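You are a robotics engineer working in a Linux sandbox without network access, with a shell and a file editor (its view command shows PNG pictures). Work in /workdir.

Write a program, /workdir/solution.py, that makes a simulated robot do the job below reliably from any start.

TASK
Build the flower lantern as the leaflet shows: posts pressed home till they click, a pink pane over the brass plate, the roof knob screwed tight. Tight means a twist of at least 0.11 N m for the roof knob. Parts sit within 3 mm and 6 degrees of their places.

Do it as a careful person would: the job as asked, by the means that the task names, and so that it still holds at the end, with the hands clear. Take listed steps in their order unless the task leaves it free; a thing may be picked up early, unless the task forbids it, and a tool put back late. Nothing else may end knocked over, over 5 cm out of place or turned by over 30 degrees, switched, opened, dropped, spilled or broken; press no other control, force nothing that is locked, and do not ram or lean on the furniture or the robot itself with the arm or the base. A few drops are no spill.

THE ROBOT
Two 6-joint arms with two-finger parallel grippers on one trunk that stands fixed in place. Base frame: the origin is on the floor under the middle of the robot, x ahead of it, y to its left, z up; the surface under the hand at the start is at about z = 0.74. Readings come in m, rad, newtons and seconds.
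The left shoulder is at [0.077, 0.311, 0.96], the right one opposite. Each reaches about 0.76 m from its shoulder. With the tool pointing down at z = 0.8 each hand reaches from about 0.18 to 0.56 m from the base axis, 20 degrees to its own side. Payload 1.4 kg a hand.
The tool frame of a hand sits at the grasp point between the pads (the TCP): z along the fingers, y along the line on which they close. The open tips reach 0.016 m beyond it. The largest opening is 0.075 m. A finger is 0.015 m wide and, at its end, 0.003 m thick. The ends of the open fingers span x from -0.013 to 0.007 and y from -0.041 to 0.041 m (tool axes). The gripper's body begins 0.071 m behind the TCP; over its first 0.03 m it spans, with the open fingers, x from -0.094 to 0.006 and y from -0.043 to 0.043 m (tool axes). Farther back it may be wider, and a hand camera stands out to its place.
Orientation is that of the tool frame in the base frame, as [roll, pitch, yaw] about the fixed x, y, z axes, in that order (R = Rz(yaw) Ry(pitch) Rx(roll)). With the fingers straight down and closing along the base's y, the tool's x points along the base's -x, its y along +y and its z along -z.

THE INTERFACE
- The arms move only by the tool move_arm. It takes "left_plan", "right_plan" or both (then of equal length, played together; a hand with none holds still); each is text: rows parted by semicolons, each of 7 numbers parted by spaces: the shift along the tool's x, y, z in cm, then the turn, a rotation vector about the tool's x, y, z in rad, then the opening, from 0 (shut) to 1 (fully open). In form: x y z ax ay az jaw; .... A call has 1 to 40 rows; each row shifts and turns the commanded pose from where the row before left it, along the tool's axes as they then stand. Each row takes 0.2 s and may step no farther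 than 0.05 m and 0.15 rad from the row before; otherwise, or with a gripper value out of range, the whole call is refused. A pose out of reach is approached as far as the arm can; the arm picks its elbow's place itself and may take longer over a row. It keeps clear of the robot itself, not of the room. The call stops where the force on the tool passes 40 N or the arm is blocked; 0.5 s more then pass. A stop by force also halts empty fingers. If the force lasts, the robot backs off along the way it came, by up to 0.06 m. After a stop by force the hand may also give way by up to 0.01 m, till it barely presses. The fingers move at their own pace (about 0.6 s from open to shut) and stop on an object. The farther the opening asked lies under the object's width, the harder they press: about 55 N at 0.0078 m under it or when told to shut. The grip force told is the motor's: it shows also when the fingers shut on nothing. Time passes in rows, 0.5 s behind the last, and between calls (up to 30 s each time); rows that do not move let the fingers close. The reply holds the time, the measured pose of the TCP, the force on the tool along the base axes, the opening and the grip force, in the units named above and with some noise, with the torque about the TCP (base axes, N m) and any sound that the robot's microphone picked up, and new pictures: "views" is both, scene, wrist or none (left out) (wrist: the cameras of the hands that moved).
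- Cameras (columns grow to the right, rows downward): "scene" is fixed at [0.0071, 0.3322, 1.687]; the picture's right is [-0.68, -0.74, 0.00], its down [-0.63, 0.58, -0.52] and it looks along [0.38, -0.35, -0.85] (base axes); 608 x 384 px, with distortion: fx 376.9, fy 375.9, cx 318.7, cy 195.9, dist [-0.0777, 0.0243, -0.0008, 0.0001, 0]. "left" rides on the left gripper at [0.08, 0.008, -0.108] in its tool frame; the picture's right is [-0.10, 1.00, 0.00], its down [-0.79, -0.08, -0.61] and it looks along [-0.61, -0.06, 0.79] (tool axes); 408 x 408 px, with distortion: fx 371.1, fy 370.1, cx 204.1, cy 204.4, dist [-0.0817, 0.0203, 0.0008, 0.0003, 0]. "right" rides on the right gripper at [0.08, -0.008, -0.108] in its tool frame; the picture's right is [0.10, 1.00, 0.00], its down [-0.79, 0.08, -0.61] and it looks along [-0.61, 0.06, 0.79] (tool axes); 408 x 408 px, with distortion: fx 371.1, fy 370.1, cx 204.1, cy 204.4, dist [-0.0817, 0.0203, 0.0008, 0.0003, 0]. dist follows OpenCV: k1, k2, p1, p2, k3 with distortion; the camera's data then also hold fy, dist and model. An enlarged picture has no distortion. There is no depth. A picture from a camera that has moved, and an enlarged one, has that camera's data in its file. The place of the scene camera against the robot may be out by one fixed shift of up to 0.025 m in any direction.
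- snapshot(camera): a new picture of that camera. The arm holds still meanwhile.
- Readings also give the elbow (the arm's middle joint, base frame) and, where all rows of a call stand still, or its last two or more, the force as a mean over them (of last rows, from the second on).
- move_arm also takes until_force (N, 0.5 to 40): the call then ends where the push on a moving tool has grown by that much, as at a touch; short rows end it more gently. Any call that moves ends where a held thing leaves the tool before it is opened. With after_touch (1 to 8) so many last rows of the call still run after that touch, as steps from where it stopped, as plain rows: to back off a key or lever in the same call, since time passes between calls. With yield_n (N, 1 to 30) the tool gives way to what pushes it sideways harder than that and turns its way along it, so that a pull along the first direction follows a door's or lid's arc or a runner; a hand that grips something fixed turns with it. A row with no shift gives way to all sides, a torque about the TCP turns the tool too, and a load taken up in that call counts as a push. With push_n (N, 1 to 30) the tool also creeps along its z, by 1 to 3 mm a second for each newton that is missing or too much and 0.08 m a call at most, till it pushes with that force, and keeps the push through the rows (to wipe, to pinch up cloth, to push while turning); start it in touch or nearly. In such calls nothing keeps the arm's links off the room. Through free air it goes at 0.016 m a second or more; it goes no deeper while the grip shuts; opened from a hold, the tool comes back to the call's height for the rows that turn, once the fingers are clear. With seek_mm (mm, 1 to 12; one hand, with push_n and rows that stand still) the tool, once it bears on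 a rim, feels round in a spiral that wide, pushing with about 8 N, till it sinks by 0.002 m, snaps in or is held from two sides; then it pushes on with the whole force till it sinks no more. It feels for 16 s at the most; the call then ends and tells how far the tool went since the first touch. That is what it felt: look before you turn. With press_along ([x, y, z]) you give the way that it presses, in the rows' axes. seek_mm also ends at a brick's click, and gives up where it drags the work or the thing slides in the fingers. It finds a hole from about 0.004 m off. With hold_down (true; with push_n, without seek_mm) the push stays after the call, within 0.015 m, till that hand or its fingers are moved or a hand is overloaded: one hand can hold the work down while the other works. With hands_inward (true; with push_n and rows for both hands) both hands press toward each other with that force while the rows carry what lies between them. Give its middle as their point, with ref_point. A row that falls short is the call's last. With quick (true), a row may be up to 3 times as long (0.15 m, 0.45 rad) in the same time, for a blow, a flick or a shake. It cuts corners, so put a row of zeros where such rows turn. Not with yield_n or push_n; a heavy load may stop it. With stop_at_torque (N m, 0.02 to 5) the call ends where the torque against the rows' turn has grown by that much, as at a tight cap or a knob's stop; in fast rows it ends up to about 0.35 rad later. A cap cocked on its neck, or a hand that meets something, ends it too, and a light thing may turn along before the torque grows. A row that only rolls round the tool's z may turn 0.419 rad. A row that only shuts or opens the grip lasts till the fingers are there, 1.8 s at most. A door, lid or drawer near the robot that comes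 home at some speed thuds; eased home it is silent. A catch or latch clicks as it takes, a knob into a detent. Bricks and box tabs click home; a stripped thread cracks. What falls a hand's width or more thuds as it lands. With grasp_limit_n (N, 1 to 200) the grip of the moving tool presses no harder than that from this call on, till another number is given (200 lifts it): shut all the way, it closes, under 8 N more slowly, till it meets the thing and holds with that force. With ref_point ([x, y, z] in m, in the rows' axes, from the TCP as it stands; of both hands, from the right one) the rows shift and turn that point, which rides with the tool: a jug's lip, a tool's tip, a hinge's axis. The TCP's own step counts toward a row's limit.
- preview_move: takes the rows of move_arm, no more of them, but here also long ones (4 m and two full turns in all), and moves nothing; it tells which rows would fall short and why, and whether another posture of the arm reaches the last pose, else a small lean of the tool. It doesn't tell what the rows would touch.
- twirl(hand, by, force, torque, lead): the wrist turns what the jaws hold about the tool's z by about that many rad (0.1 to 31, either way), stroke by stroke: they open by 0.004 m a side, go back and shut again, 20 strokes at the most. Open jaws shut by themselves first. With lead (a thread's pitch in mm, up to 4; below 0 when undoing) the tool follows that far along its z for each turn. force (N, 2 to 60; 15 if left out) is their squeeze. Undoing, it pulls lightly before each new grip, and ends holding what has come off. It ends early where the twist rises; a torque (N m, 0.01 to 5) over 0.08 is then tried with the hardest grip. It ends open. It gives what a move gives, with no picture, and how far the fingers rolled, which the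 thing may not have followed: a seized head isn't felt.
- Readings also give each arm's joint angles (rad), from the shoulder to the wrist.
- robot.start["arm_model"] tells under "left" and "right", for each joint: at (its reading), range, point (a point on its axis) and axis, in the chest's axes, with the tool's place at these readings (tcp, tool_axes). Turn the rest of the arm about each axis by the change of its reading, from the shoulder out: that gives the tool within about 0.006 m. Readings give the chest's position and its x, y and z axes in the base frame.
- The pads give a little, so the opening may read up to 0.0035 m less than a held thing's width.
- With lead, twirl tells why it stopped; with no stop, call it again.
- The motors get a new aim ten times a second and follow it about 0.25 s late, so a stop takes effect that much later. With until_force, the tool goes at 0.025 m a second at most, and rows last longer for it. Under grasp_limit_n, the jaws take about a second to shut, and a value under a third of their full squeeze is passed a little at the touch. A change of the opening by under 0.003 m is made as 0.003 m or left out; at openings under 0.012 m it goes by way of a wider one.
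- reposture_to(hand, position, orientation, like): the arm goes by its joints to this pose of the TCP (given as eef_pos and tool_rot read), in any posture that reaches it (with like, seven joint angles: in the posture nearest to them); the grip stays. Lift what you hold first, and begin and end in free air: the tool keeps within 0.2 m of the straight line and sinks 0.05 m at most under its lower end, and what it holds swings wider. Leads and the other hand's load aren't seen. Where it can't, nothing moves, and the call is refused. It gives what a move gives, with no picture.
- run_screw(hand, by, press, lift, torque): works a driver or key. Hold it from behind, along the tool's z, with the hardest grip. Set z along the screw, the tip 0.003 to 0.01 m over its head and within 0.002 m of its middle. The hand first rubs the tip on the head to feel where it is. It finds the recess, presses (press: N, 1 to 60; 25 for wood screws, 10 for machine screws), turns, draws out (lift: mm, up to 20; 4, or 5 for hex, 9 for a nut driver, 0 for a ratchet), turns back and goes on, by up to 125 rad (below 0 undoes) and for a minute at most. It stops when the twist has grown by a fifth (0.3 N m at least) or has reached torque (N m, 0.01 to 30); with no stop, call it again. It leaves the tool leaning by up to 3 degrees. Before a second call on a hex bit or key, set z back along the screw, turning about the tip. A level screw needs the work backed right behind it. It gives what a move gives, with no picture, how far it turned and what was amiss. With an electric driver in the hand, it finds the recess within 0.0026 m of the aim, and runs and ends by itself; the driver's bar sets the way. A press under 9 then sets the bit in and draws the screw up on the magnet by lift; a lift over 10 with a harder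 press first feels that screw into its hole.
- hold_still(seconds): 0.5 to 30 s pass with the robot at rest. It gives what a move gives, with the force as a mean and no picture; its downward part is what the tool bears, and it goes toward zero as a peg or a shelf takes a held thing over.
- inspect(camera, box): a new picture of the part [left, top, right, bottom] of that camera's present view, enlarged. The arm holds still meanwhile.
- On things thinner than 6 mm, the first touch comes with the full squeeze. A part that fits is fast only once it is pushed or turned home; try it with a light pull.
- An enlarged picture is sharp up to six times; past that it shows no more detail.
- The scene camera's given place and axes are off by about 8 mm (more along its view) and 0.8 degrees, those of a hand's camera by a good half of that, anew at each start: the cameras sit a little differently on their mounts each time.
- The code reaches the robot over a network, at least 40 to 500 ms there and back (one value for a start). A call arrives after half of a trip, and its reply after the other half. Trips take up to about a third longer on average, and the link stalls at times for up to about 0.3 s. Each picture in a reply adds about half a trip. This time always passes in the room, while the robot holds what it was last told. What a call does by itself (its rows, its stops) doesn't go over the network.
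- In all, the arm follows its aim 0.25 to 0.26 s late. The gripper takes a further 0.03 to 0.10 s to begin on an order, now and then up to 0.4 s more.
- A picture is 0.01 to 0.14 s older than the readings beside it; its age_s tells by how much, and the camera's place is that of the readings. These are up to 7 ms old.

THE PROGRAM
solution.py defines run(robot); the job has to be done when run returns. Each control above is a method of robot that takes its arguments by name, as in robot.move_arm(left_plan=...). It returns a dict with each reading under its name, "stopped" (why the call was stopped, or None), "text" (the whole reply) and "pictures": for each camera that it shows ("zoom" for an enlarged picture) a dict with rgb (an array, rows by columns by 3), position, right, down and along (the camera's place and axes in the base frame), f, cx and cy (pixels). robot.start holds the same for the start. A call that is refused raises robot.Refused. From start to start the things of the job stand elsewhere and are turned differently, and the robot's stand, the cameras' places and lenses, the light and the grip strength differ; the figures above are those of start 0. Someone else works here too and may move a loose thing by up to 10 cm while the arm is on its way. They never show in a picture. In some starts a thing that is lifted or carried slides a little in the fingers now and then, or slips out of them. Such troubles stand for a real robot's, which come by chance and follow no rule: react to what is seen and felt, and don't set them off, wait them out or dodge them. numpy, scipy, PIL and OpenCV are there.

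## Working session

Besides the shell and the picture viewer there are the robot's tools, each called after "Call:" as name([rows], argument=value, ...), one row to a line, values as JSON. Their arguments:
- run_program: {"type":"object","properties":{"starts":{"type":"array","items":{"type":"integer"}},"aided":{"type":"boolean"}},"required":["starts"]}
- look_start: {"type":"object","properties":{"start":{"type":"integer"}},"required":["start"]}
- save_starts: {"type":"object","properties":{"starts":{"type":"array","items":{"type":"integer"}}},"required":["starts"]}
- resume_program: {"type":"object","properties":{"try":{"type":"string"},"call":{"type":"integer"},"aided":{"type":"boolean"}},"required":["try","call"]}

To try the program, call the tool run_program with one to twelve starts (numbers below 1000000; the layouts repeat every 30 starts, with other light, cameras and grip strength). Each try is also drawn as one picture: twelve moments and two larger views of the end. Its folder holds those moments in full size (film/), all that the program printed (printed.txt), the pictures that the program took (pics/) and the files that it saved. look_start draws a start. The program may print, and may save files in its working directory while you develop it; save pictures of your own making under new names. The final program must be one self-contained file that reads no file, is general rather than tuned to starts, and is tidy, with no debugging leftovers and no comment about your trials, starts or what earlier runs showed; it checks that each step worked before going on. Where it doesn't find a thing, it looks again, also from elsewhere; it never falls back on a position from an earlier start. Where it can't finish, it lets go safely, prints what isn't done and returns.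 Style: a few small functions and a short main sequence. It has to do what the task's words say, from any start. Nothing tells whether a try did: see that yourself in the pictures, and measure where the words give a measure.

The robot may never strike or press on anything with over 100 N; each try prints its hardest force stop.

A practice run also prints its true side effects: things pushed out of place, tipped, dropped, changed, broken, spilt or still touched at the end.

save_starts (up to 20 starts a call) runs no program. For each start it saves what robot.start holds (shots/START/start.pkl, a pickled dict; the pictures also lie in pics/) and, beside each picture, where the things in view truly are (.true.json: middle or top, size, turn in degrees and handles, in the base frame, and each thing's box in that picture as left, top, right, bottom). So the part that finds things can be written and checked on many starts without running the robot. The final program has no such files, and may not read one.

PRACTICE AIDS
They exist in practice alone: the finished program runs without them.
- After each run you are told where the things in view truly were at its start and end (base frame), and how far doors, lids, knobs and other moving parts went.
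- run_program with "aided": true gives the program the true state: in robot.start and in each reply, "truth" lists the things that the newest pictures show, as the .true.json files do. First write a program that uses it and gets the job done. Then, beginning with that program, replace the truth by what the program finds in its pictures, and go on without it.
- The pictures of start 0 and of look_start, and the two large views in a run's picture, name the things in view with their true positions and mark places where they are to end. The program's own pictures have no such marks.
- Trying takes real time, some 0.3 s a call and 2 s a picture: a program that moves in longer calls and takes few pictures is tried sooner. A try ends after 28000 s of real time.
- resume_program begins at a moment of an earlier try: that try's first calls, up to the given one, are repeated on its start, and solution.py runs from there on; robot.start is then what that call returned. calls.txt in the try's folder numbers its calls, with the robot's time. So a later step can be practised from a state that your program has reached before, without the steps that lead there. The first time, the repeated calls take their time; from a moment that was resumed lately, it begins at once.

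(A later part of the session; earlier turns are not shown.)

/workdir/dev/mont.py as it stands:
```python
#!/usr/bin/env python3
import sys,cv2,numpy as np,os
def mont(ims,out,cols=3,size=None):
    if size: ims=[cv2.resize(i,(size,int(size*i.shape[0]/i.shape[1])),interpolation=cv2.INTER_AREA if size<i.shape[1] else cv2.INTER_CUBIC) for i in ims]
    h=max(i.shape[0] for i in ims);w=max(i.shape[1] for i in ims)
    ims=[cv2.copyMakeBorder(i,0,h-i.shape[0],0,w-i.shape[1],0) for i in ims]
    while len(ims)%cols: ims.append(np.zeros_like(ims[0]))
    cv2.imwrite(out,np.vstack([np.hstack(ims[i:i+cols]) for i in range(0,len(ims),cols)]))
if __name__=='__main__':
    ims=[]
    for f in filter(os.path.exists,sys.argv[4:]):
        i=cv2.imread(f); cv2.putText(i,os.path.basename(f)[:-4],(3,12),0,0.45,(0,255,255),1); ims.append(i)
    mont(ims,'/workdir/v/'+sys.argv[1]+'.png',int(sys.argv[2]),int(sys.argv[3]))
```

View /workdir/runs/068_start624/film.png

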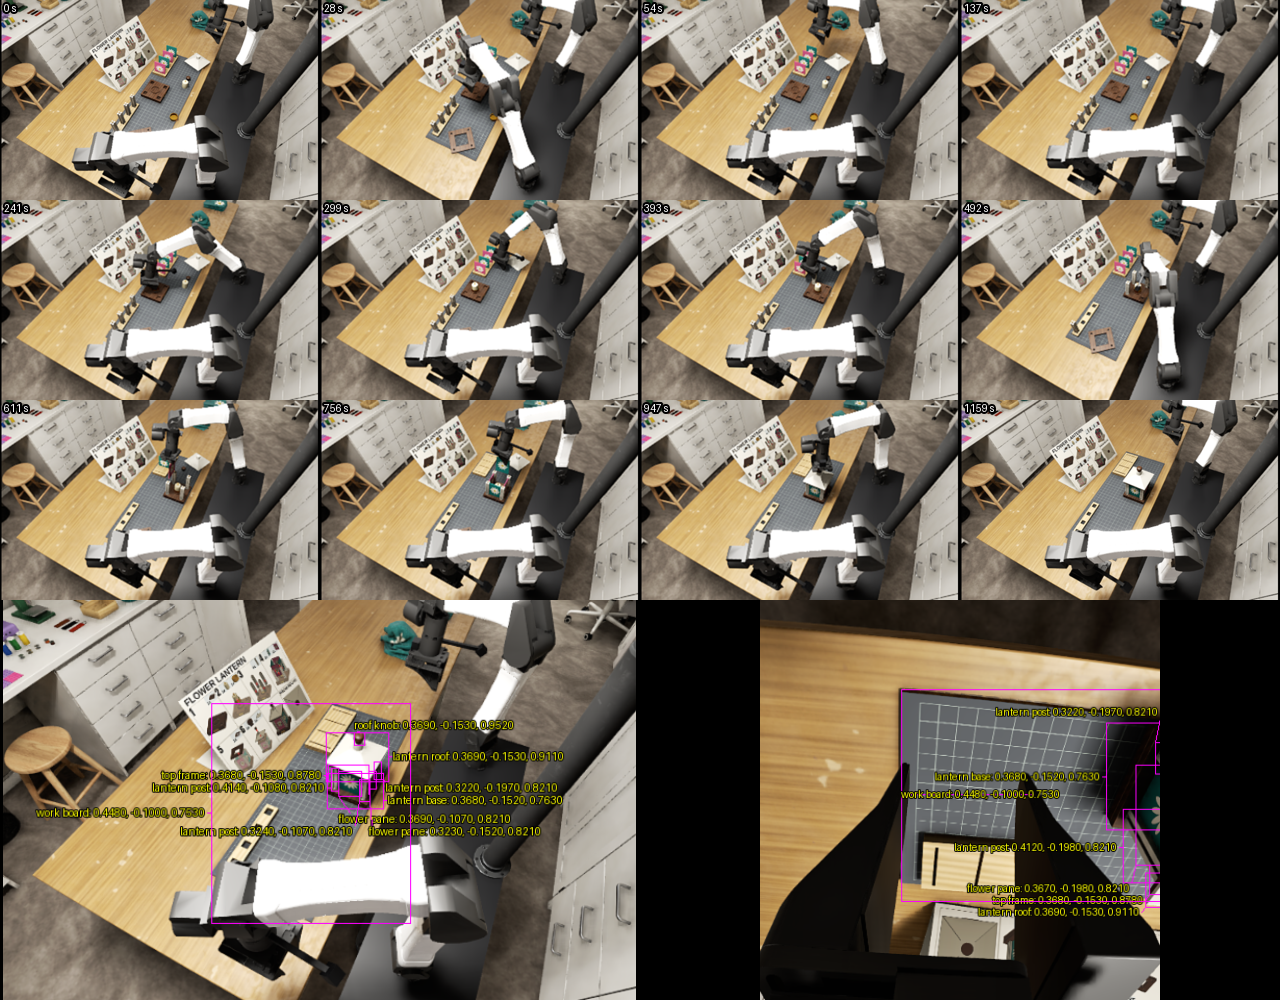

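View /workdir/runs/068_start625/film.png

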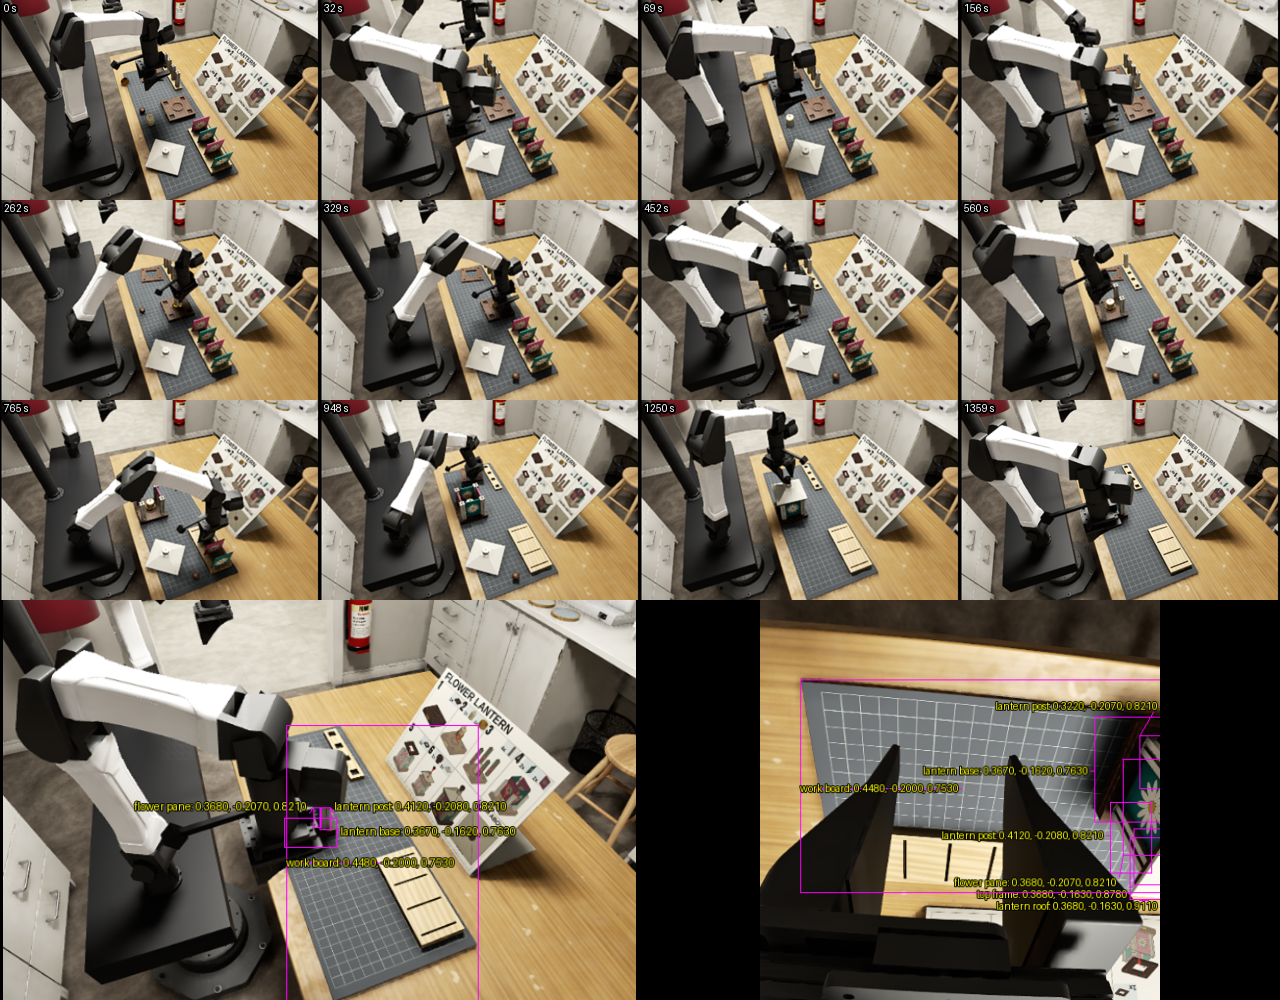

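```bash
cd /workdir; cat runs/068_start624/printed.txt; echo ---; cat runs/068_start625/printed.txt; cat dev/t87.py; ls runs/068_start624
```

```text
The lantern is built.
---
The lantern is built.
"""t87.py RUNPREFIX: for each clean run, late hand pictures that look at the candle"""
import cv2,glob,sys,json,numpy as np,os
from mont import mont
ims=[]
for d in sorted(glob.glob(f'/workdir/runs/{sys.argv[1]}*')):
    fs=[f for f in sorted(glob.glob(d+'/pics/*_left.png')+glob.glob(d+'/pics/*_right.png'),key=lambda f:int(os.path.basename(f).split('_')[0]))]
    # the last pictures in which the yellow flame and the pale candle show
    best=[]
    for f in fs[len(fs)//2:]:
        im=cv2.imread(f); hsv=cv2.cvtColor(im,cv2.COLOR_BGR2HSV)
        pink=((hsv[...,0]>150)&(hsv[...,1]>100)&(hsv[...,2]>50)).sum(); teal=((abs(hsv[...,0].astype(int)-88)<12)&(hsv[...,1]>100)&(hsv[...,2]>30)).sum()
        best.append((min(pink,teal),f))
    k=int(sys.argv[2]); n=len(fs)
    for frac in map(float,sys.argv[3:]):
        f=fs[int(n*frac)]; im=cv2.imread(f); im=(255*(im/255.)**.7).astype(np.uint8)
        cv2.putText(im,d[-3:]+' '+os.path.basename(f)[:-4],(3,16),0,.6,(0,255,255),2); ims.append(im)
mont(ims,'/workdir/v/a.png',int(sys.argv[2]),300)
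calls.txt
film
film.png
pics
printed.txt
solution.py
```

```bash
cd /workdir/dev && python3 t87.py 068_start 6 0.3 0.45 0.55 0.62 0.68 0.72 0.76 0.80 0.84 0.88 0.94 0.995; tail -12 ../runs/068_start624/calls.txt | cut -c1-200; grep -n "twirl\|stop_at_torque" ../runs/068_start62[45]/calls.txt | cut -c1-220 | tail -12
```

```text
635 1137.0 s move_arm
636 1141.0 s move_arm
637 1141.1 s snapshot
638 1142.3 s move_arm
639 1143.3 s move_arm
640 1146.9 s move_arm
641 1147.9 s move_arm
642 1149.1 s move_arm
643 1149.2 s snapshot
644 1150.9 s move_arm
645 1152.2 s move_arm
646 1159.0 s move_arm
```

View /workdir/v/a.png

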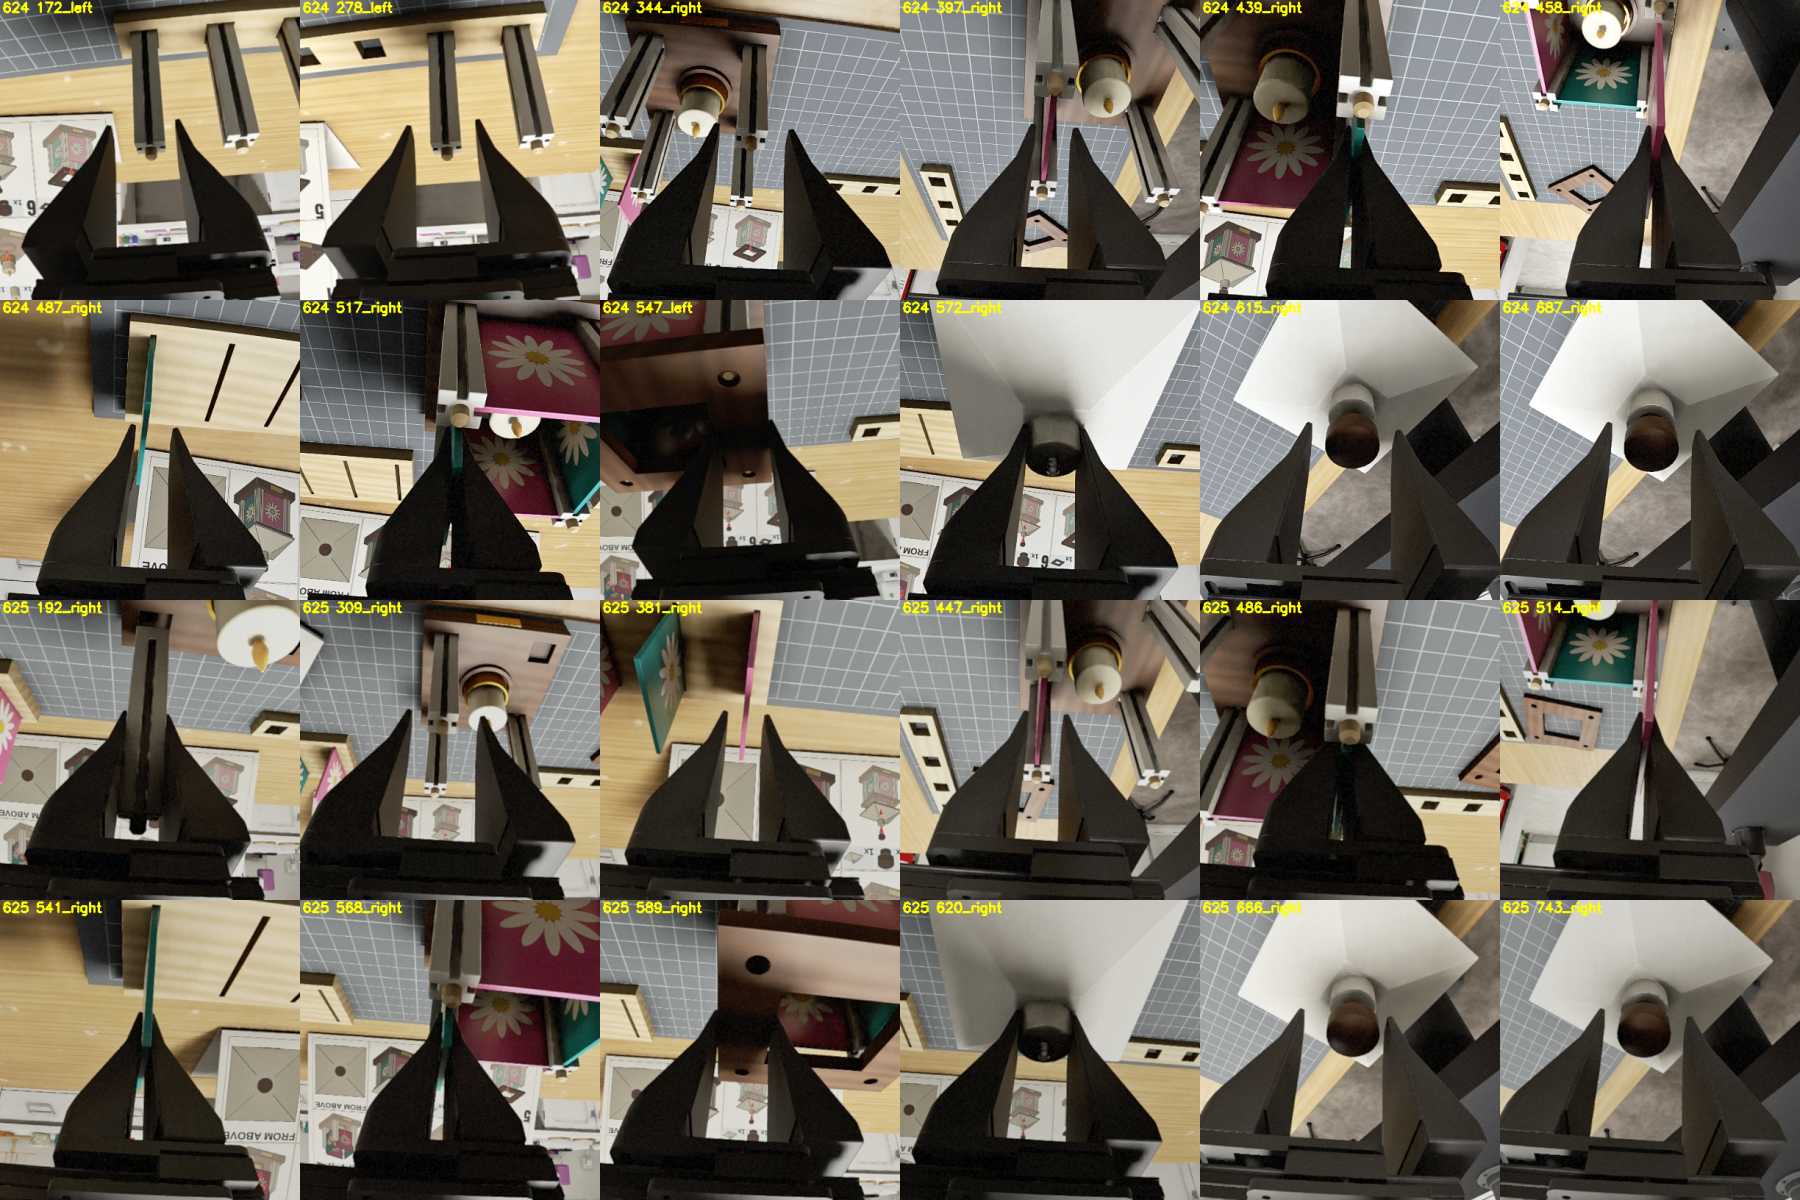

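```bash
cd /workdir && cmp solution.py runs/068_start625/solution.py && cmp solution.py runs/066_start612/solution.py && echo "same file as in the 14 tries"; grep -nE "^(import|from) " solution.py; grep -niE "debug|todo|trial|start [0-9]|earlier run|truth|aided|imwrite|pickle|open\(" solution.py; grep -n "print(" solution.py; grep -n "TIGHT\|stop_at_torque" solution.py; tail -45 solution.py; for d in runs/066_start6*; do echo "$d: $(tr '\n' '|' < $d/printed.txt)"; done
```

```text
same file as in the 14 tries
8:import math
9:from contextlib import suppress
10:from functools import cache
11:from itertools import product, zip_longest
13:import cv2
14:import numpy as np
15:from scipy.linalg import block_diag
16:from scipy.ndimage import gaussian_filter1d
17:from scipy.spatial import ConvexHull
18:from scipy.spatial.transform import Rotation
1925:            print(f"Trying again, as {trouble}.")
2006:        print("The lantern is built.")
2008:        print(f"Stopped, as {trouble}. Not done: {', '.join(left)}.")
1546:SNUG, TIGHT = 0.14, 0.21  # twists on the knob, in N m
1840:            stopped = roll(arm, knob, -30 * DEG, 1.5 * DEG, stop_at_torque=TIGHT)
1842:            stopped = roll(arm, knob, -seat.swing - swing_of(arm, arm.T), 10 * DEG, stop_at_torque=SNUG)
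        seat = Seat(upright(x * PITCH, y * PITCH, DECK, x * np.pi / 2), world.base, 98, top=108, bite=5)
        put_in(world, pane, seat, rise=0.03)


def fit_frame_and_roof(world):
    lay_knob_ready(world, world.base.T[:2, 3])
    put_in(world, world.frame, Seat(upright(0, 0, 124 * MM), world.base, 8))
    put_in(world, world.roof, Seat(upright(0, 0, 4 * MM), world.frame, 7))


def fit_knob(world):
    seat = Seat(upright(0, 0, 61.6 * MM), world.roof, 8.4, bite=1.2, swing=95 * DEG)
    world.knob.seat = seat
    screw_on(world, seat)


def stand_clear(world, arm):
    """Puts down what the hand still holds, and takes it out of the way."""
    if arm.held:
        with suppress(Trouble):
            set_aside(world, arm.held, arm.T[:2, 3])
    if part := arm.held:
        arm.go(moved(arm.T, -arm.T[2, 3] * EZ), until_force=8)
        let_go(arm)
        draw_back(world, arm, part)
    if arm.located:
        arm.go(*route(world, arm, arm.calibration.robot_on_board @ arm.home))


STEPS = {"finding the parts": survey, "cup and candle": fit_cup_and_candle, "setting the base near": bring_base_near,
         "posts": fit_posts, "panes": fit_panes, "frame and roof": fit_frame_and_roof, "knob": fit_knob}


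def run(robot):
    world, left = World(robot), list(STEPS)
    try:
        for name, step in STEPS.items():
            insist(world, step)
            left.remove(name)
        print("The lantern is built.")
    except Exception as trouble:
        print(f"Stopped, as {trouble}. Not done: {', '.join(left)}.")
    for arm in sorted(world.arms, key=lambda arm: not arm.held):
        with suppress(Trouble, robot.Refused):
            stand_clear(world, arm)
runs/066_start612: The lantern is built.|
runs/066_start613: The lantern is built.|
runs/066_start614: Trying again, as the candle is not where it was.|The lantern is built.|
runs/066_start615: Trying again, as the roof is not where it was.|The lantern is built.|
runs/066_start616: The lantern is built.|
runs/066_start617: The lantern is built.|
runs/066_start618: Trying again, as the post does not sit in its place.|Trying again, as the post did not go into its place.|Trying again, as the knob is not where it was.|The lantern is built.|
runs/066_start619: Trying again, as the post found nothing to stand on.|Trying again, as the post found nothing to stand on.|Trying again, as the post found nothing to stand on.|Trying again, as the knob or the roof has come out of its place.|The lantern is built.|
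runs/066_start620: Trying again, as the base slipped out of the fingers.|Trying again, as the pane does not sit in its place.|The lantern is built.|
runs/066_start621: The lantern is built.|
runs/066_start622: Trying again, as the frame slipped out of the fingers.|The lantern is built.|
runs/066_start623: The lantern is built.|
```

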